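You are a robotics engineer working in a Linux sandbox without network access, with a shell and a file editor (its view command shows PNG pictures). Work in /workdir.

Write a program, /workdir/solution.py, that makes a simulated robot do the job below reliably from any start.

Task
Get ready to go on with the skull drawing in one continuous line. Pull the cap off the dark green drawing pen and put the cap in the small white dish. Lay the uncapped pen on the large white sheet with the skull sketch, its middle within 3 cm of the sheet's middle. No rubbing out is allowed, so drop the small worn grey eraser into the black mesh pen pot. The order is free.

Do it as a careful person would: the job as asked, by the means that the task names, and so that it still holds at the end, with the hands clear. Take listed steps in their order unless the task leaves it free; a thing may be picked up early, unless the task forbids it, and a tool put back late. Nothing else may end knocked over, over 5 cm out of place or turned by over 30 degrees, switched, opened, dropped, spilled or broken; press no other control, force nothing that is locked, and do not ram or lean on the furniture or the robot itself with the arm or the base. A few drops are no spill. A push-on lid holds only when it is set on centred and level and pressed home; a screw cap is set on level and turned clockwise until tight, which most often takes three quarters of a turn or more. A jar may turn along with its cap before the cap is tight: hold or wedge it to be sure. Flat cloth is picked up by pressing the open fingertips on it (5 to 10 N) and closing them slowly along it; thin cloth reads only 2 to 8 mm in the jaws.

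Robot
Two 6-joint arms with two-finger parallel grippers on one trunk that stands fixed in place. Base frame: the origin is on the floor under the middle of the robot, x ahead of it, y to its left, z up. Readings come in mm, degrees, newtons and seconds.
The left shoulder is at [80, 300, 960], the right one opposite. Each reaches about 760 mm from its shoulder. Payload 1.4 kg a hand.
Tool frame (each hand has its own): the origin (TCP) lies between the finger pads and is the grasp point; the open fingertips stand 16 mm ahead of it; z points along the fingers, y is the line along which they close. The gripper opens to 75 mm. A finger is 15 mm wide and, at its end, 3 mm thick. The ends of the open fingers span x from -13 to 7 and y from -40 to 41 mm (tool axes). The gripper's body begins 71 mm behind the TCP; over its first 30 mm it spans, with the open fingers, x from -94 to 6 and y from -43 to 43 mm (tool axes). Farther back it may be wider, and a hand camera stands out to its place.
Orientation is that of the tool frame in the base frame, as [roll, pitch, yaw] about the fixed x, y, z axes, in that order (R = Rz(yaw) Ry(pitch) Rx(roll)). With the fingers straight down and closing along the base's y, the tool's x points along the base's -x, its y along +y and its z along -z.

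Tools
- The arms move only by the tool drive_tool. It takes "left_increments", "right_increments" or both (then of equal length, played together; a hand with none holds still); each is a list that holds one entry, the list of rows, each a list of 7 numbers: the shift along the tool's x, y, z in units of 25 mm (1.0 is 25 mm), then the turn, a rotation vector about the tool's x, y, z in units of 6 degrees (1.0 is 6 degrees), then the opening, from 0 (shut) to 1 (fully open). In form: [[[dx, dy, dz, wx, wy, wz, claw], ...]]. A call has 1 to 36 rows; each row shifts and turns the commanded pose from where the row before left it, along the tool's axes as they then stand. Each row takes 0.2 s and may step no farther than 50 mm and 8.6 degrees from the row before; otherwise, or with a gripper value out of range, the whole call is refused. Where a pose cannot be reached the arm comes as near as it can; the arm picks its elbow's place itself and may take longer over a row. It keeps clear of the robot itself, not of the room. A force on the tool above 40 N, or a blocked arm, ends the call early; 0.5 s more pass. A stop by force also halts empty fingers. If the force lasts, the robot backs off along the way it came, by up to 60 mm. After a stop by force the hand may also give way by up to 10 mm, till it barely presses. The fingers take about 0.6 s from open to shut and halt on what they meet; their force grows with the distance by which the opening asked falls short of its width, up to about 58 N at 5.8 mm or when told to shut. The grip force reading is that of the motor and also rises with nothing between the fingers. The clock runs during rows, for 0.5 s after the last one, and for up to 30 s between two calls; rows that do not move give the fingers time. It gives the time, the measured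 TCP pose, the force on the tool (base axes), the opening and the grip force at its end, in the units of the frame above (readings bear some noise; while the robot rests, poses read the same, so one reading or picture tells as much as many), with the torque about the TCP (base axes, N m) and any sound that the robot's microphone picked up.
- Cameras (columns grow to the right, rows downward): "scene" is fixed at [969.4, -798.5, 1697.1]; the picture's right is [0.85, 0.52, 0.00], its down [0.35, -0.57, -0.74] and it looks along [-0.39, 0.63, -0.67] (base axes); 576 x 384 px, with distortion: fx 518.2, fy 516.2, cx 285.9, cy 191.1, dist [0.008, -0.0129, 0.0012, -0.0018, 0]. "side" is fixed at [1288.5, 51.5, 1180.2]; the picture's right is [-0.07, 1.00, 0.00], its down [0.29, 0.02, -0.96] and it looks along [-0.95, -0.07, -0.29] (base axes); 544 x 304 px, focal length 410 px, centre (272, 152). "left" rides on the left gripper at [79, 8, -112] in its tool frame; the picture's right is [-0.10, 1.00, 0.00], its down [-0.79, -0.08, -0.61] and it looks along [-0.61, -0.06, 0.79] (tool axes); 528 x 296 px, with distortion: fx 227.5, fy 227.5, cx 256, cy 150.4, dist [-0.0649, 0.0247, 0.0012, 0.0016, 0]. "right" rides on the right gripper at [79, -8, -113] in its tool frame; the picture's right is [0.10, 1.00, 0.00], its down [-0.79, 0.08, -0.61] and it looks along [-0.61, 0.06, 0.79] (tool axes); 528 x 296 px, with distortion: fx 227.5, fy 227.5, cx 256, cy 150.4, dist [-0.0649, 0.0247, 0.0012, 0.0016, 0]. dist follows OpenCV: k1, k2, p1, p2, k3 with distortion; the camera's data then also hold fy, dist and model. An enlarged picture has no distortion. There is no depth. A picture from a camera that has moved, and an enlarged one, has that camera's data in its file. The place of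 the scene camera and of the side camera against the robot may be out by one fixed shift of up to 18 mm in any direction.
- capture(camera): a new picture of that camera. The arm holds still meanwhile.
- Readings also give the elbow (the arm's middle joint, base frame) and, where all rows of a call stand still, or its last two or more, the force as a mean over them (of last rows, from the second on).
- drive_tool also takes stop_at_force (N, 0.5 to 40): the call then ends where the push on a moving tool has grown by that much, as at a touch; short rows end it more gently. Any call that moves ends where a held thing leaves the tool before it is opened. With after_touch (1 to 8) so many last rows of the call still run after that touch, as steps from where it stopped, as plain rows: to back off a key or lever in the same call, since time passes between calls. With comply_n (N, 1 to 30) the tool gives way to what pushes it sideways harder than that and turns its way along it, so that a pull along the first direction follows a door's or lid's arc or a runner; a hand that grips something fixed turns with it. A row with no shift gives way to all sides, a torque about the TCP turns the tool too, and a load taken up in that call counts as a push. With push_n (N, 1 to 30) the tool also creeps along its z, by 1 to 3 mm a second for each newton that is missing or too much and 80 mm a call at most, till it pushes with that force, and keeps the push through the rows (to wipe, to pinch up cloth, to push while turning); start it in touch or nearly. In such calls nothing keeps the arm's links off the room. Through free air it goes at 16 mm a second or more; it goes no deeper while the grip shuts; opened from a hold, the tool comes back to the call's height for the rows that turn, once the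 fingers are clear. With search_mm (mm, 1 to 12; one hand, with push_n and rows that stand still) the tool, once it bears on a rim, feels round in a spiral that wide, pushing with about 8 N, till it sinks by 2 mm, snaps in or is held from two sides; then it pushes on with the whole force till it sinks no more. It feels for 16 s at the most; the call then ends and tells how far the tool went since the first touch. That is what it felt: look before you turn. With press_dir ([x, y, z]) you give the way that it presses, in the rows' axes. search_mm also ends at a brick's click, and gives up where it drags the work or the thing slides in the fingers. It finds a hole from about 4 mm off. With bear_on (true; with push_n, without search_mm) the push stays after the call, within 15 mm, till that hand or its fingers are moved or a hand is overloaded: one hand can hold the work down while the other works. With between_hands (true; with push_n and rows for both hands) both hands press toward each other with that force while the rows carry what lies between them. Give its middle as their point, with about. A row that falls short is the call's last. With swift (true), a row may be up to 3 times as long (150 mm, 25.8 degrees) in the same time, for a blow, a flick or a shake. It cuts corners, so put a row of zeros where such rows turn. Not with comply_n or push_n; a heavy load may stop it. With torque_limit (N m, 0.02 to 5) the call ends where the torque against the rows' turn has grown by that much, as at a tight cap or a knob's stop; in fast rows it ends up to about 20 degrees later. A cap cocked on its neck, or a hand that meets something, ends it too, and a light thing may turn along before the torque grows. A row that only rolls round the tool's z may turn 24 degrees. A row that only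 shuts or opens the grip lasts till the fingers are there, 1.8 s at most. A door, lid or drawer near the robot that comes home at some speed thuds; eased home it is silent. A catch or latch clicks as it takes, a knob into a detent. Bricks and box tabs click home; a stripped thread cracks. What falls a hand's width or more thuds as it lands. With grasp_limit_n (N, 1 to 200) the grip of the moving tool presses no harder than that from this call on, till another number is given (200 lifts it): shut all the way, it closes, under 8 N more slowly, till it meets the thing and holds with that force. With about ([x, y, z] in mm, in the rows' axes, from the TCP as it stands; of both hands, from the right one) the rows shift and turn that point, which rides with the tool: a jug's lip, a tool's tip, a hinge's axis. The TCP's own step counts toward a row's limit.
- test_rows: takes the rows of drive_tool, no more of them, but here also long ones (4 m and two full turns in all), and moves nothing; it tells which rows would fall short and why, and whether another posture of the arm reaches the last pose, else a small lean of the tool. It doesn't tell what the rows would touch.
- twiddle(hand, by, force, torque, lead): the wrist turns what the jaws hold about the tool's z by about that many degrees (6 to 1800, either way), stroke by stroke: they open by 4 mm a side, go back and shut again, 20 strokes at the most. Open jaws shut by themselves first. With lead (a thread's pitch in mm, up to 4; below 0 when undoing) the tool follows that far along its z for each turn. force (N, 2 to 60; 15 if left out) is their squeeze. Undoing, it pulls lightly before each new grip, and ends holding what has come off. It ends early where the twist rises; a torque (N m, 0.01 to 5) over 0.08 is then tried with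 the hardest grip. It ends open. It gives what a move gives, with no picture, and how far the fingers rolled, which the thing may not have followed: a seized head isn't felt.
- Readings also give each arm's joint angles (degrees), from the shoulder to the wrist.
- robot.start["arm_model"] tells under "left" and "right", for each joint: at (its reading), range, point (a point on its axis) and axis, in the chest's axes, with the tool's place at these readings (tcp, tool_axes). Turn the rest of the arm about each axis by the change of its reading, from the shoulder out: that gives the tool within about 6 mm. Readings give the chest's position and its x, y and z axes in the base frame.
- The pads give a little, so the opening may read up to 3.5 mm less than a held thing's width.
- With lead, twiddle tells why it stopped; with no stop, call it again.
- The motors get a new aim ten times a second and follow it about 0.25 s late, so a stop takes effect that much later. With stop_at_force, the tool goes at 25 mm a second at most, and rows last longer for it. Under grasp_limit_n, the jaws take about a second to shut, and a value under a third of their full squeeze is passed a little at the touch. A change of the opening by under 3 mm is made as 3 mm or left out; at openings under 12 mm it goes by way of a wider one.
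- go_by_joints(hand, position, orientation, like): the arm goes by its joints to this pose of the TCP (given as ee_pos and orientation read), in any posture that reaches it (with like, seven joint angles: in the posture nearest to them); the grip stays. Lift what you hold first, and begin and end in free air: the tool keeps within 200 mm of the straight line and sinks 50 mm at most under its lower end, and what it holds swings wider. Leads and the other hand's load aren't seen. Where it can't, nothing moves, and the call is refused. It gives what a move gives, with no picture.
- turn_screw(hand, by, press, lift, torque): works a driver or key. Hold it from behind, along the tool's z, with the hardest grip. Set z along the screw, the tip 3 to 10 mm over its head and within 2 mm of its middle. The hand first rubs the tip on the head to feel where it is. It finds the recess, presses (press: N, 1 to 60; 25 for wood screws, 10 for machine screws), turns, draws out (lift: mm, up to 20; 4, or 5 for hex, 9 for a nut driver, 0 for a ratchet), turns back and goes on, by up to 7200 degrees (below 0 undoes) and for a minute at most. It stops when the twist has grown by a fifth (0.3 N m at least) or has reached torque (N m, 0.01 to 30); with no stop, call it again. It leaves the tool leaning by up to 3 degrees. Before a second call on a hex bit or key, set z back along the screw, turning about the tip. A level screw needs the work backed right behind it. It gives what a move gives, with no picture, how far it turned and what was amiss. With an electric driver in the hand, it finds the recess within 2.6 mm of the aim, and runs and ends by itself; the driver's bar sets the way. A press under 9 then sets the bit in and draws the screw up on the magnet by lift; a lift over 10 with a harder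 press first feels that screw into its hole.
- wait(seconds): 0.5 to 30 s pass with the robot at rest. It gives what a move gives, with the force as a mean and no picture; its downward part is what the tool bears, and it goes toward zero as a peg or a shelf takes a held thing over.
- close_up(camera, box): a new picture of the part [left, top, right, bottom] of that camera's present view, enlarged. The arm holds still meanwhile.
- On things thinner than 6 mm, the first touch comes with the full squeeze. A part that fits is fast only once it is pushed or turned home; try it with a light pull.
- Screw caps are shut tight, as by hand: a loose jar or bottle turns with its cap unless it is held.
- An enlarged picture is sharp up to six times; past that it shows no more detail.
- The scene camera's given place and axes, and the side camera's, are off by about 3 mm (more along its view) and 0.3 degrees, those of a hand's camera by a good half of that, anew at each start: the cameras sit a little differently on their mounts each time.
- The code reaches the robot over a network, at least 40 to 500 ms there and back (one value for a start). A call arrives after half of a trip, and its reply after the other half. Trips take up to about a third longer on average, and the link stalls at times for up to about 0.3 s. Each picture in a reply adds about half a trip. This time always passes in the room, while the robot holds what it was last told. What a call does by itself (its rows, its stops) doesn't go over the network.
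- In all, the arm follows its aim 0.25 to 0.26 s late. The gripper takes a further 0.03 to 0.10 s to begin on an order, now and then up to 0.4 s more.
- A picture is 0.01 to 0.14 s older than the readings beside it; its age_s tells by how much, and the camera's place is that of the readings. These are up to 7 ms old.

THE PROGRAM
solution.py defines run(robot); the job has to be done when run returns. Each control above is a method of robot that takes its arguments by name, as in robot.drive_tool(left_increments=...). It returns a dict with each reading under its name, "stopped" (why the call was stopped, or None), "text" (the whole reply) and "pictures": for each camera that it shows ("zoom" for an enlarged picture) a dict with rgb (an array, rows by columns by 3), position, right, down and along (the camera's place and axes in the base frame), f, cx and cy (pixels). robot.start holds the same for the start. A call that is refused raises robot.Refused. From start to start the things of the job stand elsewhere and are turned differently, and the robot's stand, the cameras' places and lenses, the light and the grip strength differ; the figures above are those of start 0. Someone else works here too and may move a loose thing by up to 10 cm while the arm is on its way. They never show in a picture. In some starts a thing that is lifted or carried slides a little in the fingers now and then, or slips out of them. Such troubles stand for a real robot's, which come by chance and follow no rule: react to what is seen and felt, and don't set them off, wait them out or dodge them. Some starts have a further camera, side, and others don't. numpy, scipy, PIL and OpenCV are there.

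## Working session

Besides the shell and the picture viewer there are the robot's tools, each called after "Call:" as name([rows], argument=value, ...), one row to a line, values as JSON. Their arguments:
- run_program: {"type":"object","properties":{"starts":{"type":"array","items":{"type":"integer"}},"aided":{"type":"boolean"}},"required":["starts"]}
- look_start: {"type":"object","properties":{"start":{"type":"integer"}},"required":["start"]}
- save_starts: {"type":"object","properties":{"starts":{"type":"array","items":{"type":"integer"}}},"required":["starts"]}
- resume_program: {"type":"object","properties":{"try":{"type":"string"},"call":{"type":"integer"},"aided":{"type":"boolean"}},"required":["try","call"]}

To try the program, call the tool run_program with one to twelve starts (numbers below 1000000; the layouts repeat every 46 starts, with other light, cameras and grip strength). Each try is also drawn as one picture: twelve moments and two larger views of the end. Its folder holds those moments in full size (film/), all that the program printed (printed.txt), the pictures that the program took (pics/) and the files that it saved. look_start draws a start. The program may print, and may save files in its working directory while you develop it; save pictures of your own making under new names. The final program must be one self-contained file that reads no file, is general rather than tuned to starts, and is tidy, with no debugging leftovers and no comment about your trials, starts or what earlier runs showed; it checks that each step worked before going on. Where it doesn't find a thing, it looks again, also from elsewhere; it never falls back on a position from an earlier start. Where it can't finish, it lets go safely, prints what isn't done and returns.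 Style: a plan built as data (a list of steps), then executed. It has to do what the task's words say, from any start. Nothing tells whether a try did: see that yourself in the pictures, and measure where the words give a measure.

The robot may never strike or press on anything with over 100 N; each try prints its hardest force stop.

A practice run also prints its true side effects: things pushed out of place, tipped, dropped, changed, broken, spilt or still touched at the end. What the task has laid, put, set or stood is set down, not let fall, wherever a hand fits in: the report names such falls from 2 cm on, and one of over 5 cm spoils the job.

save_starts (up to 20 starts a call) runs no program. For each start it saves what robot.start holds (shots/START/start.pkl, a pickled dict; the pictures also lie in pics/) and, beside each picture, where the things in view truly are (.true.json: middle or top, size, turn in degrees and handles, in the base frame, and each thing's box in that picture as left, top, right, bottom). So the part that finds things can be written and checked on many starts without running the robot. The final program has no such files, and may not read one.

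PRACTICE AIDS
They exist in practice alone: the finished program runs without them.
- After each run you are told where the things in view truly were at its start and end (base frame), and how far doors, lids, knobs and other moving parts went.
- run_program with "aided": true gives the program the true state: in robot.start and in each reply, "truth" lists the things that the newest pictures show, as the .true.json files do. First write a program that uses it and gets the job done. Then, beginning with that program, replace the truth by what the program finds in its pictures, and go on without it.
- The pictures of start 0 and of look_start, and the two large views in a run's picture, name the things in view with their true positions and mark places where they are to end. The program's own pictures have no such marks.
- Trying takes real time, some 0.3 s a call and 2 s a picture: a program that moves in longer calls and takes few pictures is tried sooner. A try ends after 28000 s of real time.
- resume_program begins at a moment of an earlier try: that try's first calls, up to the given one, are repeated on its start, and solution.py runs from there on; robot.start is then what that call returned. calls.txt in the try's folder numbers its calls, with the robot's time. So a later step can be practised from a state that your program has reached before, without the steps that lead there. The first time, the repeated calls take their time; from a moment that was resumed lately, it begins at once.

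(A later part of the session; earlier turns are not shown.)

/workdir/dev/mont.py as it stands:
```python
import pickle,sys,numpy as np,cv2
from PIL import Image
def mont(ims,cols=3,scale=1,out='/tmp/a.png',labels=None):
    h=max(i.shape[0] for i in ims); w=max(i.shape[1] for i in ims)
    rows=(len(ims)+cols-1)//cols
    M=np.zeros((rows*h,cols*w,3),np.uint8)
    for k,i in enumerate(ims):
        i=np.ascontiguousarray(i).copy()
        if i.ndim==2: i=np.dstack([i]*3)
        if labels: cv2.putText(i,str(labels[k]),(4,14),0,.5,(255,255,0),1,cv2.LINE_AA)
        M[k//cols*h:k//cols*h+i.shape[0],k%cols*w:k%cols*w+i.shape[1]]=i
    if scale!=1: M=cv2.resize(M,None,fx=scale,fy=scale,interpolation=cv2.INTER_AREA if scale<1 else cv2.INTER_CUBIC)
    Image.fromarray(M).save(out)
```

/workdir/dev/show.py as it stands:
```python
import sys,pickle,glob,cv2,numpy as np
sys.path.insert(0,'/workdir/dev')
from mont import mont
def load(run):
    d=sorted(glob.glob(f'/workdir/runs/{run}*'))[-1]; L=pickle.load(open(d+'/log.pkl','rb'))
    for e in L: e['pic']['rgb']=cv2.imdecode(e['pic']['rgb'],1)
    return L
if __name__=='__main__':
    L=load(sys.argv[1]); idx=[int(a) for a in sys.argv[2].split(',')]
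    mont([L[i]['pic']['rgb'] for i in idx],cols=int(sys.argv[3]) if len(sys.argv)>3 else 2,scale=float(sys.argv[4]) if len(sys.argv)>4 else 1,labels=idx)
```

```bash
cd /workdir && cat src/a_geometry.py src/c_arms.py
```

```text
"""Uncap the drawing pen, lay it on the sketch, put its cap in the dish, drop the eraser in the pot.

The scene camera finds the things and maps the grain of the desk. Each picture from a hand is
matched to that map, which tells where the hand truly is. Grasps and routes are chosen with a
model of the arms. PLAN, at the end of the file, lists the steps and the check that goes with each.

Lengths are in mm, angles in degrees, places in the robot's base frame.
"""

import collections
import contextlib
import copy
import itertools
from dataclasses import dataclass
from typing import Callable

import cv2
import numpy as np
from scipy.spatial import cKDTree
from scipy.spatial.transform import Rotation

DESK = 750.0
REGION = np.array([[110.0, -560.0], [960.0, 620.0]])
UP = np.array([0.0, 0.0, 1.0])


class Trouble(Exception):
    """Something did not go as planned, and the step has to be taken up afresh."""


# ---------------------------------------------------------------------------- geometry

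def ramp(value, zero, one):
    return np.clip((value - zero) / (one - zero), 0.0, 1.0)


def wrap(angle):
    return (np.asarray(angle) + 180.0) % 360.0 - 180.0


def length(vector):
    return np.linalg.norm(vector, axis=-1)


def direction(yaw):
    angle = np.radians(yaw)
    return np.stack([np.cos(angle), np.sin(angle), np.zeros_like(angle)], -1)


def turn(axis, angle):
    """Matrices that turn by the given angle or angles about one unit axis."""
    cross = np.cross(np.eye(3), axis)
    angle = np.radians(angle)[..., None, None]
    return np.eye(3) + np.sin(angle) * cross + (1 - np.cos(angle)) * (cross @ cross)


def turned(matrix, vector):
    return np.einsum("...ij,...j->...i", matrix, vector)


def inverse(matrix):
    return np.swapaxes(matrix, -1, -2)


def angle_about(axis, start, end):
    sine = np.cross(start, end) @ axis
    cosine = np.sum(start * end, -1) - (start @ axis) * (end @ axis)
    return np.degrees(np.arctan2(sine, cosine))


def rotation_vector(matrix):
    return np.degrees(Rotation.from_matrix(matrix).as_rotvec())


def tool_axes(heading, lean):
    """Fingers tipped from straight down toward the heading; the jaws close level, across it."""
    return turn(UP, heading) @ turn([0.0, 1.0, 0.0], 180.0 - np.asarray(lean))


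def combinations(*choices):
    return np.array(list(itertools.product(*choices)), float).T


def ring(radius, count=16):
    return radius * direction(np.arange(count) * 360.0 / count)


def disc(radius):
    return np.vstack([ring(r, round(4 * r)) for r in np.arange(1.0, radius, 1.5)])


def block(low, high, spacing=20.0):
    """Points on the faces of a box."""
    ticks = [np.linspace(a, b, int(abs(b - a) / spacing) + 2) for a, b in zip(low, high)]
    points = combinations(*ticks).T
    return points[np.any((points == low) | (points == high), axis=1)]


def sausage(start, end, radius):
    """Points round a link."""
    ball = combinations(*[(-1, 0, 1)] * 3).T
    ball = ball[length(ball) > 1.2]
    ball = radius * ball / length(ball)[:, None]
    return np.vstack([ball + at for at in np.linspace(start, end, int(length(end - start) / 50) + 2)])


def placed(points, spot, height=DESK):
    """Points of a thing's own frame, with the thing at spot = (x, y, yaw)."""
    return points @ turn(UP, spot[2]).T + [spot[0], spot[1], height]


# ---------------------------------------------------------------------------- the things

@dataclass
class Shape:
    parts: list           # convex point sets that make up the outline, standing on z = 0
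    colour: str           # the View's map in which it stands out
    middle: float         # height of its middle
    margin: float         # width of the band round it that must be of another colour
    wall: tuple = None    # a segment and its thickness, swept round the thing's axis
    lying: bool = False   # its axis is its own x, which runs from the nib to the cap
    seen: float = 0.6     # how much of it must be in sight where it is not expected
    match: tuple = (0.5, 0.5)     # how well a sighting must match where it is expected, and elsewhere

    @property
    def points(self):
        return np.vstack(self.parts)

    def gap(self, points, spot):
        """Distance from each point to the thing's surface."""
        x, y, z = np.moveaxis((points - [spot[0], spot[1], DESK]) @ turn(UP, spot[2]), -1, 0)
        a, b = (x, np.hypot(y, z - self.middle)) if self.lying else (np.hypot(x, y), z)
        (a0, b0), (a1, b1), thickness = self.wall
        da, db = a1 - a0, b1 - b0
        share = np.clip(((a - a0) * da + (b - b0) * db) / (da * da + db * db), 0, 1)
        return np.hypot(a - a0 - share * da, b - b0 - share * db) - thickness


def upright(*profile):
    return np.vstack([ring(radius) + height * UP for height, radius in profile])


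def lying(*profile):
    return np.vstack([ring(radius, 10)[:, [2, 0, 1]] + [x, 0, 6.3] for x, radius in profile])


def rim(radius, height):
    inner, outer = ring(radius - 2.5), ring(radius + 1.5)
    return [np.array([edge[i - k] + z * UP for edge in (inner, outer) for k in (0, 1)
                      for z in (height - 4, height)]) for i in range(len(inner))]


POT_RADIUS, POT_HEIGHT = 38.5, 98.0
SHEET_SIZE = np.array([416.0, 297.0])
ERASER_FACE = np.array([[-8.3, 8.9], [10.3, 8.9], [14.2, 5.0], [13.8, 0.0], [3.0, -10.5], [-8.3, -10.5]])
NIB = lying((-65, 0.8), (-58, 2.3), (-45, 4.3), (-32, 5.0))
BARREL = lying((-31, 5.8), (37, 5.8))
SHAPES = {
    "capped pen": Shape([NIB, BARREL, lying((37, 6.6), (80.5, 6.4))],
                        "green", 6.3, 5, ((-62, 0), (75, 0), 6.5), True),
    "pen": Shape([NIB, BARREL, lying((37, 5.0), (64.5, 5.0))], "green", 6.0, 5, ((-62, 0), (60, 0), 6), True),
    "cap": Shape([lying((-22, 6.6), (22, 6.4))], "green", 6.5, 5, ((-16, 0), (16, 0), 7), True),
    "eraser": Shape([upright((6, 12.0), (8.5, 12.0))], "bright", 4.3, 7,
                    ((0, 4), (10, 4), 5), match=(0.5, 0.65), seen=0.85),
    "dish": Shape([upright((0, 24), (12, 36), (26, 44.5), (29, 44.5))], "pale", 15, 13,
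                  ((23, 2), (43, 27), 2.5), match=(0.6, 0.6), seen=0.85),
    "pot": Shape([upright((0, 39.5), (6, 39.5))] + rim(POT_RADIUS, POT_HEIGHT), "dark", 49, 7,
                 ((POT_RADIUS + 2, 0), (POT_RADIUS + 2, POT_HEIGHT - 4), 4), match=(0.45, 0.55), seen=0.85),
    "sheet": Shape([block([*-SHEET_SIZE / 2, 1], [*SHEET_SIZE / 2, 2], 500)], "pale", 1, 22,
                   match=(0.75, 0.75), seen=0.4),
}




# ---------------------------------------------------------------------------- a model of the arms

FULL_OPENING = 75.0
NIP = np.array([0.0, 0.0, 11.0])
TIPS = np.array([[-6.5, 0.0, 16.0], [6.5, 0.0, 16.0]])
FINGER = {"depth": (-71, -55, -34, -16, 0, 16), "back": (-94, -94, -58, -40, -23, -6.5),
          "thickness": (29, 29, 19, 12, 7, 3)}
BODY = [block((-94, -43, -101), (6.5, 43, -71)), block((-94, -30, -200), (-15, 30, -101))]
CAMERA = block((69, -18, -123), (90, 18, -101))
CROSSBAR = np.array([[-150.0, -435.0, 795.0], [165.0, 435.0, 880.0]])


def fingers(opening):
    """Both fingers, cut into convex slices, in the tool's frame."""
    cuts = []
    for depth in np.linspace(-71, 16, 11):
        back, thickness = (np.interp(depth, FINGER["depth"], FINGER[key]) for key in ("back", "thickness"))
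        cuts.append(combinations(np.linspace(back, 6.5, 5), (opening / 2, opening / 2 + thickness), [depth]).T)
    return [np.vstack(pair) * [1, side, 1] for pair in zip(cuts, cuts[1:]) for side in (1, -1)]


def carried(points, position, axes):
    """Points of the tool's frame, with the tool at one or many poses."""
    return position[..., None, :] + points @ inverse(axes)


def holding_pose(way, floor):
    """The tool's pose at a thing, with the fingertips at the height floor.

    A way is the thing's spot (x, y, yaw) and a grip: the hand's heading against the thing's yaw,
    its lean, and the place along the thing where the jaws close. Many ways stand in columns.
    """
    x, y, yaw, facing, lean, along = way
    axes = tool_axes(yaw + facing, lean)
    position = np.stack([x, y, 0 * x], -1) + np.asarray(along)[..., None] * direction(yaw) - axes @ NIP
    position[..., 2] = floor - (axes[..., 2, :] @ TIPS.T).min(-1)
    return position, axes


class Linkage:
    """One arm's six joints: a swing, three parallel hinges, a tilt and a roll."""

    def __init__(self, model, chest):
        used = np.flatnonzero(length(np.array(model["axis"])) > 0.5)
        self.rest, self.limits, axes = (np.array(model[key], float)[used] for key in ("at", "range", "axis"))
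        self.axes = axes / length(axes)[:, None]
        self.points = np.array(model["point"])[used] + chest
        self.tcp = np.array(model["tcp"]) + chest
        self.tool = Rotation.from_matrix(np.array(model["tool_axes"]).T).as_matrix()
        self.wrist = self.points[4] + self.axes[4] * ((self.points[5] - self.points[4]) @ self.axes[4])
        self.upper, self.fore = np.diff(self.points[1:4], axis=0)
        self.bend = angle_about(self.axes[1], self.upper, self.fore)
        self.limits[2, 0] = self.rest[2] - self.bend + 18.0

    def chain(self, joints):
        """Where each joint and the tool are, and the tool's axes."""
        matrix, places = np.eye(3), [self.points[0]]
        links = np.diff([*self.points, self.tcp], axis=0)
        for axis, link, angle in zip(self.axes, links, np.moveaxis(joints - self.rest, -1, 0)):
            matrix = matrix @ turn(axis, angle)
            places.append(places[-1] + matrix @ link)
        return places, matrix @ self.tool

    def pose(self, joints):
        places, axes = self.chain(joints)
        return places[-1], axes

    def joints(self, position, axes):
        """The angles for one or many poses; the elbow comes out straight where the arm is too short."""
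        swing_axis, hinge, _, _, tilt_axis, roll_axis = self.axes
        base, shoulder, _, knuckle = self.points[:4]
        whole = axes @ self.tool.T
        wrist = position + whole @ (self.wrist - self.tcp)
        swing = angle_about(swing_axis, self.wrist - base, wrist - base)
        back = turn(swing_axis, -swing)
        whole, wrist = back @ whole, turned(back, wrist - base) + base
        pointing = whole @ roll_axis
        tilt = np.degrees(np.arcsin(np.clip(pointing @ hinge, -1, 1)) - np.arcsin(roll_axis @ hinge))
        tilt = tilt * np.sign(np.cross(tilt_axis, roll_axis) @ hinge)
        pitch = angle_about(hinge, turn(tilt_axis, tilt) @ roll_axis, pointing)
        left_over = inverse(turn(hinge, pitch) @ turn(tilt_axis, tilt)) @ whole
        roll = angle_about(roll_axis, tilt_axis, left_over @ tilt_axis)
        reach = wrist + turn(hinge, pitch) @ (knuckle - self.wrist) - shoulder
        upper, fore = length(self.upper), length(self.fore)
        cosine = np.clip((length(reach) ** 2 - upper ** 2 - fore ** 2) / (2 * upper * fore), -1, 1)
        bend = np.degrees(np.arccos(cosine)) - self.bend
        lift = angle_about(hinge, self.upper + turn(hinge, bend) @ self.fore, reach)
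        return self.rest + np.stack([swing, lift, bend, pitch - lift - bend, tilt, roll], -1)

    def within_limits(self, position, axes):
        return np.clip(self.joints(position, axes), self.limits[:, 0] + 4, self.limits[:, 1] - 4)

    def strain(self, joints):
        """A cost that grows as joints near their ends, and is infinite at them."""
        room = np.minimum(joints - self.limits[:, 0], self.limits[:, 1] - joints)
        return np.where(room.min(-1) > 6, np.sum(ramp(room, 36, 6) ** 2, -1) * 4, np.inf)

    def between(self, start, end, stride):
        """Postures from start (left out) to end, one for each row of a call."""
        position, axes = self.pose(np.linspace(start, end, 21))
        pace = max(length(np.diff(position, axis=0)).max() / stride,
                   length(rotation_vector(inverse(axes[:-1]) @ axes[1:])).max() / 6.5)
        return np.linspace(start, end, int(20 * pace) + 2)[1:]


# ---------------------------------------------------------------------------- where the hands truly are

class Calibration:
    """A Kalman filter for the scene camera's shift (3 numbers) and each arm's joint errors (6).

    The map of the grain stays as the scene camera drew it; to_map and from_map allow for the shift.
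    """

    def __init__(self, eye):
        self.eye = np.array(eye, float)
        self.state = np.zeros(15)
        self.spread = np.diag([9.0] * 3 + [1.8] * 12) ** 2
        self.postures = {}
        self.grain = self.bare = None

    def draw_map(self, views):
        total = weight = 1e-6
        for view in views:
            grain, mask = view.moved(self.eye, view.axes).grain(*REGION)
            share = np.float32(view.focal[0] / 500) ** 3
            total, weight = total + share * grain, weight + share * mask
        self.grain, self.bare = total / weight, weight > 0.01

    def scale(self, state):
        return 1 + state[2] / (self.eye[2] - DESK)

    def from_map(self, xy, state):
        return self.eye[:2] + state[:2] + (xy - self.eye[:2]) * self.scale(state)

    def to_map(self, xy, state):
        return self.eye[:2] + (xy - self.eye[:2] - state[:2]) / self.scale(state)

    @staticmethod
    def corrected(view, hand, joints, state):
        """A hand's view, moved from where the joint readings put it to where the state puts it."""
        (read, read_axes), (true, true_axes) = map(hand.linkage.pose, (joints, joints + state[hand.slot]))
        change = true_axes @ read_axes.T
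        return view.moved(true + change @ (view.position - read), change @ view.axes)

    def matches(self, view, state, half, search):
        """Rays to patches of grain in a view, and where the map has the same patches."""
        view = view.moved(np.r_[self.to_map(view.position[:2], state),
                                DESK + (view.position[2] - DESK) / self.scale(state)], view.axes)
        ahead = view.position[:2] + 200 * view.axes[:2, 2]
        low, high = np.clip(np.round([ahead - 320, ahead + 320]), *REGION)
        grain, mask = view.grain(low, high)
        wide = half + search
        known = np.pad(self.grain, wide)
        points, found = [], []
        for y, x in itertools.product(*(range(half, size - half, half) for size in grain.shape)):
            patch = np.s_[y - half:y + half, x - half:x + half]
            left, top = np.int32(low - REGION[0]) + (x, y)
            if mask[patch].mean() < 0.8 or not self.bare[top, left]:
                continue
            score = cv2.matchTemplate(known[top:top + 2 * wide, left:left + 2 * wide], grain[patch], cv2.TM_CCORR)
            _, best, _, (i, j) = cv2.minMaxLoc(score)
            if 0 < i < 2 * search and 0 < j < 2 * search:
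                before, after = score[[j, j - 1], [i - 1, i]], score[[j, j + 1], [i + 1, i]]
                points.append(np.r_[low + (x, y), DESK])
                fraction = (after - before) / (4 * best - 2 * (before + after) + 1e-6)
                found.append(low + (x + i, y + j) - search + fraction)
        points = np.reshape(points, (-1, 3))
        return view.rays(view.pixels(points)[0]), np.reshape(found, (-1, 2)), np.maximum(view.footprint(points) / 2, 1)

    def update(self, view, hand, joints):
        """Learn from a hand's picture taken at these joint readings; False where its grain isn't known."""
        spread = self.spread.copy()
        travel = np.abs(joints - self.postures.get(hand.name, joints)).max()
        spread[hand.slot, hand.slot] += np.eye(6) * np.interp(travel, (0, 40), (0.1, 0.4)) ** 2
        prior, state = np.linalg.inv(spread), self.state
        chance = np.random.default_rng(0)
        for half, search, tolerance in ((20, 45, 4.0), (20, 15, 3.0), (14, 6, 2.0)):
            rays, found, blur = self.matches(self.corrected(view, hand, joints, state), state, half, search)
            if len(rays) < 8:
                return False

            def misses(at):
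                seen = self.corrected(view, hand, joints, at).hit(rays)[:, :2]
                return (seen - self.from_map(found, at)) / blur[:, None]

            def solve(chosen, noise):
                rows = slopes[chosen].reshape(-1, 15) / noise
                weight = prior + rows.T @ rows
                pull = prior @ (self.state - state) - rows.T @ miss[chosen].ravel() / noise
                return np.linalg.solve(weight, pull), weight

            def merit(step):
                change = state + step - self.state
                return np.sum(length(miss + slopes @ step) < tolerance) - 0.1 * change @ prior @ change

            miss = misses(state)
            slopes = np.stack([(misses(state + 0.01 * unit) - miss) / 0.01 for unit in np.eye(15)], -1)
            step = max((solve(chance.choice(len(rays), 3, replace=False), 1.0)[0] for _ in range(300)), key=merit)
            for _ in range(2):
                agree = length(miss + slopes @ step) < tolerance
                step, weight = solve(agree, max(1.0, 0.2 * np.sqrt(agree.sum())))
            state = state + step
        if agree.sum() < max(12, 0.4 * len(rays)):
            return False
        self.state, self.spread, self.postures[hand.name] = state, np.linalg.inv(weight), joints
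        return True
```

```bash
cd /workdir && cat dev/grasp.py && OMP_NUM_THREADS=1 timeout 300 python3 dev/grasp.py 019 020 021 022 023 024 2>&1 | tail -70
```

```text
exec(open('/workdir/dev/off.py').read())
import re
cv2.setNumThreads(1)
runs=sorted(d.split('/')[-1] for p in sys.argv[1:] for d in glob.glob('/workdir/runs/'+p+'*'))
for run in runs:
    L=load(run); lines=open(f'/workdir/runs/{run}/trace.txt').read().split('\n')
    for k,l in enumerate(lines):
        if "'grasp_limit_n': 25" not in l: continue
        def parse(l):
            n=int(l.split()[0]); p=np.array(re.search(r'\[(.*?)\]',l).group(1).split(),float); return n,p,float(re.search(r'lean (\S+)',l).group(1))
        n,p,lean=parse(l); _,p0,lean0=parse(lines[k-1])
        e=[e for e in L if e['n']<n and e['cam']!='scene'][-1]; z=[x for x in L if x['n']<n and x['zoom']][-1]
        d=Desk(types.SimpleNamespace(start={**S0,**e['read']})); d.calibration.state=e['state']; h=d.hands[e['cam']=='right']; R=h.pose[1]
        side=R[:,1]*[1,1,0]; side/=length(side); fw=np.cross(side,UP)
        s=find_in(view_of(z),'eraser',z['spots']['eraser']); c=d.calibration
        ref=np.r_[c.from_map(c.to_map(s.spot[:2],z['state']),e['state']),0]
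        last=find_in(view_of(e),'eraser',e['spots']['eraser'],35); last=(last.spot if last else e['spots']['eraser'])*[1,1,0]
        nip=lambda p,lean:p*[1,1,0]+fw*11*np.sin(np.radians(lean))
        print(run[-11:],h.name[0],'lean %2.0f facing %4.0f'%(lean,wrap(np.degrees(np.arctan2(fw[1],fw[0]))-s.spot[2])),'handview-closeup %4.1f %4.1f'%((last-ref)@fw,(last-ref)@side),'before-last %4.1f %4.1f'%((nip(p0,lean0)-last)@fw,(nip(p0,lean0)-last)@side),'after-last %4.1f %4.1f'%((nip(p,lean)-last)@fw,(nip(p,lean)-last)@side),'z',p[2],re.search(r' w (\S+)',l).group(1))
21_start101 r lean 27 facing   -0 handview-closeup -0.9  0.4 before-last -4.3  0.2 after-last -3.8  1.0 z 767.7 19.4
Traceback (most recent call last):
  File "/workdir/dev/grasp.py", line 16, in <module>
    ref=np.r_[c.from_map(c.to_map(s.spot[:2],z['state']),e['state']),0]
                                  ^^^^^^
AttributeError: 'NoneType' object has no attribute 'spot'
```

```bash
cd /workdir && cat src/b_vision.py
```

```text
# ---------------------------------------------------------------------------- pictures

def colour_maps(warmth, redness, green):
    """How well each pixel suits each kind of thing, from 0 to 1.

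    Warmth (red over blue) and redness (red over green) are logarithms, and 0 for white. They are set
    against the wood nearby, since a sheen can take half of its colour away.
    """
    wood = np.float32((warmth > 0.3) & (redness > 0.16) & (green > 3.3))

    def widely(image):
        small = cv2.resize(image, None, fx=1 / 8, fy=1 / 8, interpolation=cv2.INTER_AREA)
        return cv2.resize(cv2.GaussianBlur(small, (0, 0), 3), image.shape[::-1])

    def on_wood(channel, usual):
        usual = np.median(channel[wood > 0]) if wood.mean() > 0.02 else usual
        return (widely(channel * wood) + 0.05 * usual) / (widely(wood) + 0.05)

    plain = 1 - warmth / on_wood(warmth, 0.7)
    grey = ramp(1 - redness / on_wood(redness, 0.31), 0.33, 0.6)
    light = green - on_wood(green, np.median(green) - 0.9)
    greenness = 0.43 * warmth - redness
    inky = np.maximum(ramp(light, 0.45, 0.05), ramp(greenness, 0.06, 0.12))
    maps = {
        "wood": (plain < 0.38) & (plain > -0.7) & (light > -1.1),
        "pale": grey * ramp(light, -1.0, -0.5),
        "bright": grey * ramp(light, -0.05, 0.3),
        "dark": ramp(plain, 0.25, 0.6) * ramp(light, 0.6, 0.25),
        "green": np.maximum(ramp(plain, 0.3, 0.65) * inky, ramp(light, -0.95, -1.3)),
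        "greenness": greenness * ramp(plain, 0.25, 0.55) * ramp(light, 0.7, 0.4),
    }
    return {name: np.float32(value) for name, value in maps.items()}


class View:
    """One picture, freed of distortion, with its camera. An enlarged one needs to be told the camera's white."""

    def __init__(self, picture, white=None):
        self.position = np.array(picture["position"], float)
        axes = np.array([picture["right"], picture["down"], picture["along"]], float).T
        self.axes = Rotation.from_matrix(axes).as_matrix()
        self.focal = np.array([picture["f"], picture.get("fy") or picture["f"]])
        self.centre = np.array([picture["cx"], picture["cy"]]) - 0.5
        rgb = np.asarray(picture["rgb"], np.float32)
        self.size = rgb.shape[1::-1]
        self.clear = np.ones(rgb.shape[:2], np.float32)
        if picture.get("dist") is not None:
            lens = np.diag([*self.focal, 1.0])
            lens[:2, 2] = self.centre
            maps = cv2.initUndistortRectifyMap(lens, np.array(picture["dist"], float), None, lens,
                                               self.size, cv2.CV_32FC1)
            rgb = np.clip(cv2.remap(rgb, *maps, cv2.INTER_CUBIC, borderMode=cv2.BORDER_REPLICATE), 0, 255)
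            self.clear = cv2.remap(self.clear, *maps, cv2.INTER_NEAREST)
        self.tone = np.log(rgb @ np.float32([0.5, 1, 1]) + 10)
        red, green, blue = np.moveaxis(np.log(cv2.GaussianBlur(rgb, (0, 0), 0.7) + 4), -1, 0)
        hues = np.dstack([red - blue, red - green])
        self.white = np.percentile(hues[green > np.percentile(green, 15)], 8, axis=0) if white is None else white
        self.maps = colour_maps(*np.moveaxis(np.float32(hues - self.white), -1, 0), green)

    def moved(self, position, axes):
        view = copy.copy(self)
        view.position, view.axes = position, axes
        return view

    def pixels(self, points):
        local = (points - self.position) @ self.axes
        depth = local[..., 2]
        return self.centre + self.focal * local[..., :2] / np.maximum(depth, 1.0)[..., None], depth

    def rays(self, pixels):
        flat = (pixels - self.centre) / self.focal
        return np.concatenate([flat, np.ones_like(flat[..., :1])], -1)

    def hit(self, rays, height=DESK):
        rays = rays @ self.axes.T
        return self.position + rays * (height - self.position[2]) / np.minimum(rays[..., 2:], -1e-3)

    def footprint(self, points):
        """How many mm of the desk one pixel covers at these points, the long way."""
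        away = points - self.position
        return (away @ self.axes[:, 2]) / self.focal[0] * length(away) / np.maximum(-away[..., 2], 1.0)

    def hide(self, parts, margin):
        """Mark what lies behind these convex point sets as not seen."""
        for part in parts:
            pixels, depth = self.pixels(part)
            if np.sum(depth > 20) > 2:
                hull = cv2.convexHull(np.int32(np.clip(pixels[depth > 20], -5000, 5000)))
                width = 2 * margin * self.focal[0] / np.median(depth[depth > 20])
                cv2.fillConvexPoly(self.clear, hull, 0)
                cv2.polylines(self.clear, [hull], True, 0, max(1, round(width)))

    def without(self, parts, margin):
        view = copy.copy(self)
        view.clear = self.clear.copy()
        view.hide(parts, margin)
        return view

    def sample(self, image, points):
        return cv2.remap(image, np.float32(self.pixels(points)[0]), None, cv2.INTER_LINEAR)

    def mean(self, colour, points):
        """Mean of a colour map at those of the points that are in sight."""
        values, clear = (self.sample(image, points[None]) for image in (self.maps[colour], self.clear))
        return np.sum(values * clear) / max(clear.sum(), 1)

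    def from_above(self, images, low, high, step, height=DESK, coarsest=9.0):
        """The images laid out on a level plane (rows along y), and where they are seen."""
        x, y = np.meshgrid(np.arange(low[0], high[0], step), np.arange(low[1], high[1], step))
        points = np.dstack([x, y, np.full_like(x, height)])
        pixels, depth = self.pixels(points)
        pixels = np.float32(pixels)
        seen = cv2.remap(self.clear, pixels, None, cv2.INTER_NEAREST)
        seen *= (depth > 20) & (self.footprint(points) < coarsest)
        return [cv2.remap(image, pixels, None, cv2.INTER_LINEAR) for image in images], seen

    def grain(self, low, high):
        """The wood's grain seen from above at 1 mm a pixel, and where there is any."""
        bare = cv2.erode(self.maps["wood"], np.ones((5, 5)))
        (tone, bare), seen = self.from_above([self.tone, bare], low, high, 1.0, coarsest=5.0)
        mask = np.float32(bare > 0.9) * seen

        def smooth(image, sigma):
            return cv2.GaussianBlur(image * mask, (0, 0), sigma) / (cv2.GaussianBlur(mask, (0, 0), sigma) + 1e-3)

        tone = tone - smooth(tone, 5.0)
        detail = smooth(tone, 1.2)
        return np.clip(detail / np.sqrt(smooth(detail * detail, 10.0) + 2e-5), -2, 2) * mask, mask


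# ---------------------------------------------------------------------------- finding things

NUDGE = 140.0             # how far from its last spot a thing is still taken for the same


@dataclass
class Sighting:
    spot: np.ndarray      # x, y, yaw
    match: float          # colour inside the outline less colour round it; 1 at best
    seen: float           # share of the outline that is in sight
    view: View


def fit_outline(view, name, spot):
    """Move the thing's outline from spot to where it suits the picture best."""
    shape = SHAPES[name]
    points, splits = shape.points, np.cumsum([len(part) for part in shape.parts])[:-1]
    pixels, depth = view.pixels(placed(points, spot))
    low, high = pixels.min(0), pixels.max(0)
    if depth.min() < 25 or np.any(high < 0) or np.any(low > view.size):
        return Sighting(spot, 0.0, 0.0, view)
    per_mm = view.focal[0] / depth.mean()
    border = (2 * shape.margin + 12) * per_mm
    zoom = min(230 / (np.max(high - low) + 2 * border), 1.6 / per_mm)
    low = low - border
    size = np.int32((high + border - low) * zoom) + 1
    crop = np.c_[zoom * np.eye(2), -zoom * low]
    clear = cv2.warpAffine(view.clear, crop, size).ravel() > 0.5
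    colour = cv2.warpAffine(view.maps[shape.colour], crop, size).ravel()
    band = max(2, round(2 * shape.margin * per_mm * zoom))

    def rate(at):
        corners = np.int32((view.pixels(placed(points, at))[0] - low) * zoom * 16)
        hulls = [cv2.convexHull(part) for part in np.split(corners, splits)]
        label = np.zeros(size[::-1], np.uint8)
        cv2.polylines(label, hulls, True, 1, band, cv2.LINE_8, 4)
        for hull in hulls:
            cv2.fillConvexPoly(label, hull, 2, cv2.LINE_8, 4)
        around, inside = label.ravel() == 1, label.ravel() == 2
        seen = [np.sum(zone & clear) / max(zone.sum(), 1) for zone in (inside, around)]
        if min(seen) < 0.2:
            return Sighting(at, 0.0, 0.0, view)
        return Sighting(at, colour[inside & clear].mean() - colour[around & clear].mean(), np.mean(seen), view)

    best = rate(np.array(spot, float))
    if not best.seen:
        return best
    radius = length(points[:, :2]).max()
    for step in shape.margin * np.array([1.2, 0.6, 0.3, 0.15, 0.07]):
        ahead = direction(best.spot[2])
        moves = [ahead, np.cross(UP, ahead)]
        if shape.lying or name == "sheet":
            moves.append(np.degrees(UP / radius))
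        for _ in range(5):
            before = best
            for move, sign in itertools.product(moves, (1, -1)):
                best = max(best, rate(best.spot + sign * step * move), key=lambda s: s.match)
            if best is before:
                break
    return best


def round_seeds(view, colour, radius, height, count=3):
    """Places where a disc of this colour stands out from what is round it."""
    step = min(4.0, radius / 6)
    (image,), seen = view.from_above([view.maps[colour]], *REGION, step, DESK + height)
    ticks = np.arange(-1.7 * radius // step, 1.7 * radius // step + 2) * step
    apart = np.hypot(*np.meshgrid(ticks, ticks)) / radius
    core, band = apart < 0.9, (apart > 1.2) & (apart < 1.7)
    score = cv2.filter2D((image - 0.5) * seen, -1, np.float32(core / core.sum() - band / band.sum()))
    seeds = []
    for _ in range(count):
        _, value, _, at = cv2.minMaxLoc(score)
        if value > 0.25:
            seeds.append(np.r_[REGION[0] + step * np.array(at), 0.0])
        cv2.circle(score, at, round(1.5 * radius / step), 0, -1)
    return seeds


def rod_seeds(view, name):
    """Ways to lay the pen or its cap over each green streak."""
    sigma = np.clip(view.focal[0] / (view.position[2] - DESK), 0.6, 2.0)
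    greenness = cv2.GaussianBlur(view.maps["greenness"] * view.clear, (0, 0), sigma)
    (image,), seen = view.from_above([greenness], *REGION, 1.5, DESK + 6)
    mask = cv2.morphologyEx(np.uint8(image * seen > 0.055), cv2.MORPH_CLOSE, np.ones((5, 5)))
    count, labels, stats, _ = cv2.connectedComponentsWithStats(mask)
    ends = SHAPES[name].points[:, 0].min(), SHAPES[name].points[:, 0].max()
    seeds = []
    for label in sorted(range(1, count), key=lambda k: -stats[k, cv2.CC_STAT_AREA])[:5]:
        points = REGION[0] + 1.5 * np.argwhere(labels == label)[:, ::-1]
        if len(points) < 50:
            continue
        middle = points.mean(0)
        axes = np.linalg.svd(points - middle, full_matrices=False)[2]
        along, across = axes @ (points - middle).T
        if across.std() > 8 or not 0.3 < np.ptp(along) / (ends[1] - ends[0]) < 2.2:
            continue
        for sign in (1,) if name == "cap" else (1, -1):
            yaw = np.degrees(np.arctan2(*(sign * axes[0])[::-1]))
            shifts = [(sign * along).min() - ends[0], (sign * along).max() - ends[1]]
            for shift in shifts if np.ptp(shifts) > 25 else [np.mean(shifts)]:
                seeds.append(np.r_[middle + shift * sign * axes[0], yaw])
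    return seeds


def sheet_seeds(view):
    """Ways to lay the sheet into the corners of the largest white patch."""
    (image,), seen = view.from_above([view.maps["bright"]], *REGION, 4.0)
    mask = cv2.morphologyEx(np.uint8(image * seen > 0.5), cv2.MORPH_OPEN, np.ones((7, 7)))
    outlines = cv2.findContours(mask, cv2.RETR_EXTERNAL, cv2.CHAIN_APPROX_SIMPLE)[0]
    if not outlines:
        return []
    outline = cv2.approxPolyDP(max(outlines, key=cv2.contourArea), 3, True)
    corners = np.c_[REGION[0] + 4.0 * outline[:, 0], np.zeros(len(outline))]
    seeds = []
    for start, end in zip(corners, np.roll(corners, -1, 0)):
        if length(end - start) < 150:
            continue
        along = (end - start) / length(end - start)
        inward = np.cross(UP, along) * np.sign(np.cross(along, corners.mean(0) - start)[2])
        yaw = np.degrees(np.arctan2(along[1], along[0]))
        for (side, depth), extra in ((SHEET_SIZE, 0), (SHEET_SIZE[::-1], 90)):
            for middle in (start + along * side / 2, end - along * side / 2):
                seed = middle + inward * depth / 2 + (yaw + extra) * UP
                if all(length(seed[:2] - other[:2]) > 25 for other in seeds):
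                    seeds.append(seed)
    return seeds


def seeds_for(view, name):
    if SHAPES[name].lying:
        return rod_seeds(view, name)
    if name == "sheet":
        return sheet_seeds(view)
    return round_seeds(view, *{"eraser": ("bright", 12, 7), "dish": ("bright", 43, 24), "pot": ("dark", 39, 4)}[name])


def convincing(name, sighting, expected):
    """Whether a sighting is the thing; less will do at the very spot where it is expected."""
    view, spot, shape = sighting.view, sighting.spot, SHAPES[name]
    if sighting.seen < 0.4 or sighting.match < shape.match[0 if expected else 1]:
        return False
    if name == "cap" and rod_length(sighting) > 85:
        return False
    if shape.lying:
        (first, _), (last, _), _ = shape.wall
        back = combinations(np.linspace(max(first, -30), last, 12), (-2, 0, 2), [shape.middle + 3]).T
        return view.mean("greenness", placed(back, spot)) > 0.045
    if name == "eraser":
        return (view.mean("bright", placed(ring(5) + 8 * UP, spot)) > 0.6
                and (expected or view.mean("wood", placed(ring(30), spot)) > 0.45))
    return True


def eraser_yaw(sighting, yaws):
    """Which of the yaws suits the edge of the eraser's top face best."""
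    view, middle = sighting.view, sighting.spot[:2]
    (tone, bright), _ = view.from_above([view.tone, view.maps["bright"]], middle - 24, middle + 24, 0.5, DESK + 8.5)
    face = np.float32(bright * ramp(np.abs(tone - np.median(tone[40:56, 40:56])), 0.2, 0.04))

    def rate(yaw):
        corners = np.int32(np.round(2 * ERASER_FACE @ turn(UP, yaw)[:2, :2].T)) + 36
        pattern = cv2.fillConvexPoly(np.zeros((73, 73), np.float32), corners, 1)
        return cv2.matchTemplate(face, pattern, cv2.TM_CCOEFF_NORMED).max()

    return max(yaws, key=rate)


def find_in(view, name, last=None, within=None):
    """The best sighting of a thing in one picture, or None; with within, only one so close to its last spot."""
    def near(spot, reach=within or NUDGE):
        return (last is not None and length(spot[:2] - last[:2]) < reach
                and not (within and name.endswith("pen") and abs(wrap(spot[2] - last[2])) > 90))

    def good(sighting):
        return (convincing(name, sighting, near(sighting.spot, 15))
                and (near(sighting.spot) or not within and sighting.seen > SHAPES[name].seen))

    sightings = [] if last is None else [fit_outline(view, name, last)]
    if not (sightings and sightings[0].match > 0.75 and good(sightings[0])):
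        sightings += [fit_outline(view, name, seed) for seed in seeds_for(view, name) if near(seed) or not within]
    best = max(filter(good, sightings), key=lambda s: s.match + 0.3 * s.seen, default=None)
    if best and name == "eraser":
        best.spot[2] = eraser_yaw(best, last[2] + np.arange(-24, 25, 3) if within else np.arange(0, 360, 4))
    return best


def shows_place(view, name, spot):
    """Whether the view would show the thing well if it were at spot."""
    away = view.position - [*spot[:2], DESK]
    return away[2] > 0.4 * length(away) and fit_outline(view, name, spot).seen > 0.7


def shows_gone(view, name, spot):
    """Whether the view shows the place well, and nothing there that is like the thing."""
    nearest = fit_outline(view, name, spot)
    return shows_place(view, name, spot) and (nearest.match < 0.3 or length(nearest.spot[:2] - spot[:2]) > 25)


def rod_length(sighting):
    """How many mm the dark green runs on, unbroken, along a pen's axis."""
    view, reach = sighting.view, 130
    strip = combinations(range(-reach, reach + 1), (-2, -1, 0, 1, 2), [6.3]).T
    green = view.sample(view.maps["green"], placed(strip, sighting.spot).reshape(-1, 5, 3)).max(1) > 0.5
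    gaps = np.flatnonzero(np.convolve(green, np.ones(5), "same") == 0)
    return gaps[gaps >= reach].min(initial=2 * reach) - gaps[gaps <= reach].max(initial=0) - 5


def shows_eraser(pot):
    """Whether a patch of the pot's floor is much lighter than the rest of it."""
    view, patches = pot.view, placed(disc(28)[:, None] + disc(6) + 8 * UP, pot.spot)
    light, clear = (view.sample(image, patches).mean(1) for image in (np.exp(view.tone), view.clear))
    light = light[clear > 0.9]
    return light.size > 0 and light.max() > 1.6 * np.median(light)


def shows_cap(dish):
    """Whether something dark green shows through the dish's rim."""
    opening = placed(disc(38) + 28 * UP, dish.spot)
    return dish.view.mean("green", opening) > 0.07 and dish.view.mean("greenness", opening) > 0.005
```

```bash
cd /workdir && cat dev/hooks.py | head -80; cat dev/off.py; ls runs | sed 's/_start.*//' | uniq -c
```

```text
# ============ practice hooks (never in the final file)
import pickle, time, traceback
np.set_printoptions(suppress=True, linewidth=200, precision=1)
LOG = []; LINES = []; VERBOSE = globals().get('VERBOSE', 0)
TN = {'capped pen': 'drawing pen', 'pen': 'drawing pen', 'cap': 'pen cap', 'eraser': 'worn eraser', 'dish': 'mixing dish', 'pot': 'pen pot', 'sheet': 'drawing sheet'}
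def say(*a, level=1):
    s = ' '.join(str(x) for x in a); LINES.append(s)
    if level <= VERBOSE: print(s)
_call = Desk.call; NCALL = [0]
def call(self, control, **kw):
    r = _call(self, control, **kw); NCALL[0] += 1
    if control == 'drive_tool':
        for h in self.hands:
            k = h.name + '_increments'
            if k in kw:
                p, R = h.pose
                say(' ', NCALL[0], r['t'], h.name[0], 'n%d' % len(kw[k][0]), p, 'lean %.1f' % np.degrees(np.arccos(-R[2, 2])), 'roll %.1f' % np.degrees(np.arcsin(R[2, 1])), 'lag', h.linkage.pose(h.aim)[0] - h.linkage.pose(h.read_joints)[0], 'F', r[h.name + '_ft_force'], 'w', h.width, r[h.name + '_gripper_force'],
                    {a: b for a, b in kw.items() if 'incr' not in a} or '', r['stopped'] or '', r['text'][r['text'].find('sound'):][:80] if 'sound' in r['text'] else '', level=2)
    else:
        pic = dict(list(r['pictures'].values())[0]); pic['rgb'] = cv2.imencode('.png', pic['rgb'])[1]
        LOG.append(dict(n=NCALL[0], cam=kw.get('camera'), zoom=control == 'close_up', pic=pic, truth=r.get('truth'), state=self.calibration.state.copy(), spots={k: v.copy() for k, v in self.spots.items()},
                        read={k: v for k, v in self.reading.items() if k not in ('pictures', 'truth', 'text')}))
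        say(' ', NCALL[0], control, kw.get('camera'), 'pic', len(LOG) - 1, level=3)
    return r
Desk.call = call
_upd = Calibration.update
def upd(self, view, hand, joints):
    p0 = hand.linkage.pose(joints + self.state[hand.slot])[0]; ok = _upd(self, view, hand, joints)
    say('   cal', hand.name[0], ok, hand.linkage.pose(joints + self.state[hand.slot])[0] - p0, 's', self.state[:3], level=2)
    if LOG and LOG[-1]['cam'] == hand.name: LOG[-1]['state'] = self.state.copy()
    return ok
Calibration.update = upd
_fi = find_in
def find_in(view, name, last=None, *a, **k):
    s = _fi(view, name, last, *a, **k)
    T = {t['name']: t for t in (LOG[-1]['truth'] or [])} if LOG else {}
    say('   see', name, 'pic', len(LOG) - 1, None if s is None else '%s %.2f/%.2f' % (s.spot, s.match, s.seen), ('true', T[TN[name]].get('centre')) if TN[name] in T else '', level=2)
    return s
def traced(cls, name):
    f = getattr(cls, name)
    def g(self, *a, **k):
        say(name, *[getattr(x, 'name', x) for x in a if isinstance(x, (str, Hand))], level=1)
        try: return f(self, *a, **k)
        except Exception as e:
            if not hasattr(e, 'told'): e.told = 1; say('!! call', NCALL[0], name, e if isinstance(e, Trouble) else traceback.format_exc()[-700:], level=0)
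            raise
    setattr(cls, name, g)
for n in ('take', 'deliver', 'set_aside', 'fetch', 'shift_pot', 'pull_apart', 'let_go'): traced(Job, n)
traced(Desk, 'find'); traced(Hand, 'park')
def wrap_step(st):
    do, check = st.do, st.check
    def d(job):
        say('== STEP', st.task, level=1)
        try: return do(job)
        except Exception as e:
            if not hasattr(e, 'told'): e.told = 1; say('!! call', NCALL[0], st.task, e if isinstance(e, Trouble) else traceback.format_exc()[-700:], level=0)
            raise
    def c(job):
        try: r = check(job)
        except Exception as e:
            say('!! call', NCALL[0], 'check', st.task, e if isinstance(e, Trouble) else traceback.format_exc()[-700:], level=0); raise
        say('== check', st.task, r, level=1); return r
    st.do, st.check = d, c
for st in PLAN: wrap_step(st)
_run = run
def run(robot):
    t = time.process_time()
    try: _run(robot)
    except Exception: print(traceback.format_exc()[-1500:])
    finally:
        print('calls', NCALL[0], 'pics', len(LOG), 'cpu %.0f' % (time.process_time() - t))
        pickle.dump(LOG, open('log.pkl', 'wb')); open('trace.txt', 'w').write('\n'.join(LINES))
import sys,pickle,glob,types; sys.path.insert(0,'/workdir/dev')
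from show import load
from mont import mont
exec(''.join(open(f).read() for f in sorted(glob.glob('/workdir/src/*.py'))))
np.set_printoptions(suppress=True,linewidth=190,precision=2)
TN = {'capped pen': 'drawing pen', 'pen': 'drawing pen', 'cap': 'pen cap', 'eraser': 'worn eraser', 'dish': 'mixing dish', 'pot': 'pen pot', 'sheet': 'drawing sheet'}
S0=pickle.load(open('/workdir/shots/0/start.pkl','rb'))
_load=load
def load(run):
    L=_load(run); w=View(L[0]['pic']).white
    for e in L: e['white']=w
    return L
def view_of(e):
    d=Desk(types.SimpleNamespace(start={**S0,**e['read']})); d.calibration.state=e['state']; v=View(e['pic'],e.get('white') if e['zoom'] else None)
    if e['cam']=='scene':
        v.position+=e['state'][:3]
        for h in d.hands: v.hide(h.parts(),8)
        return v
    h=d.hands[e['cam']=='right']; q=h.read_joints
    v.hide([carried(p,*h.linkage.pose(q)) for p in fingers(h.width)+BODY],2)
    v=d.calibration.corrected(v,h,q,e['state']); v.hide(h.other.parts(),6); return v
def draw(e,v,items):
    im=e['pic']['rgb'].copy()
    if e['pic'].get('dist') is not None:
        K=np.diag([*v.focal,1.]);K[:2,2]=v.centre; im=cv2.undistort(im,K,np.array(e['pic']['dist'],float))
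    im[v.clear<.5]=im[v.clear<.5]*.7+np.array([0,0,70])
    for n,s in items:
        for p in SHAPES[n].parts: cv2.polylines(im,[cv2.convexHull(np.int32(v.pixels(placed(p,s))[0]*16))],True,(255,0,255),1,cv2.LINE_AA,4)
    return im
def chans(e):
    r,g,b=np.moveaxis(np.log(cv2.GaussianBlur(e['pic']['rgb'].astype(np.float32),(0,0),.7)+4),-1,0)
    w,rd=r-b,r-g; wood=(w>.5)&(rd>.17); wood&=w>np.percentile(w[wood],70)-.15
    n=[np.median(c[wood]) for c in(w,rd,g)]; plain=(n[0]-w)/.7
    return plain,g-n[2],n[1]-rd-.3*plain,n[1]-rd
      1 002
      2 003
      1 004
      1 005
      1 006
      1 007
      1 008
      1 009
      3 010
      8 011
      8 012
      8 013
     12 014
      6 015
      6 021
      4 022
      4 023
     12 024
```

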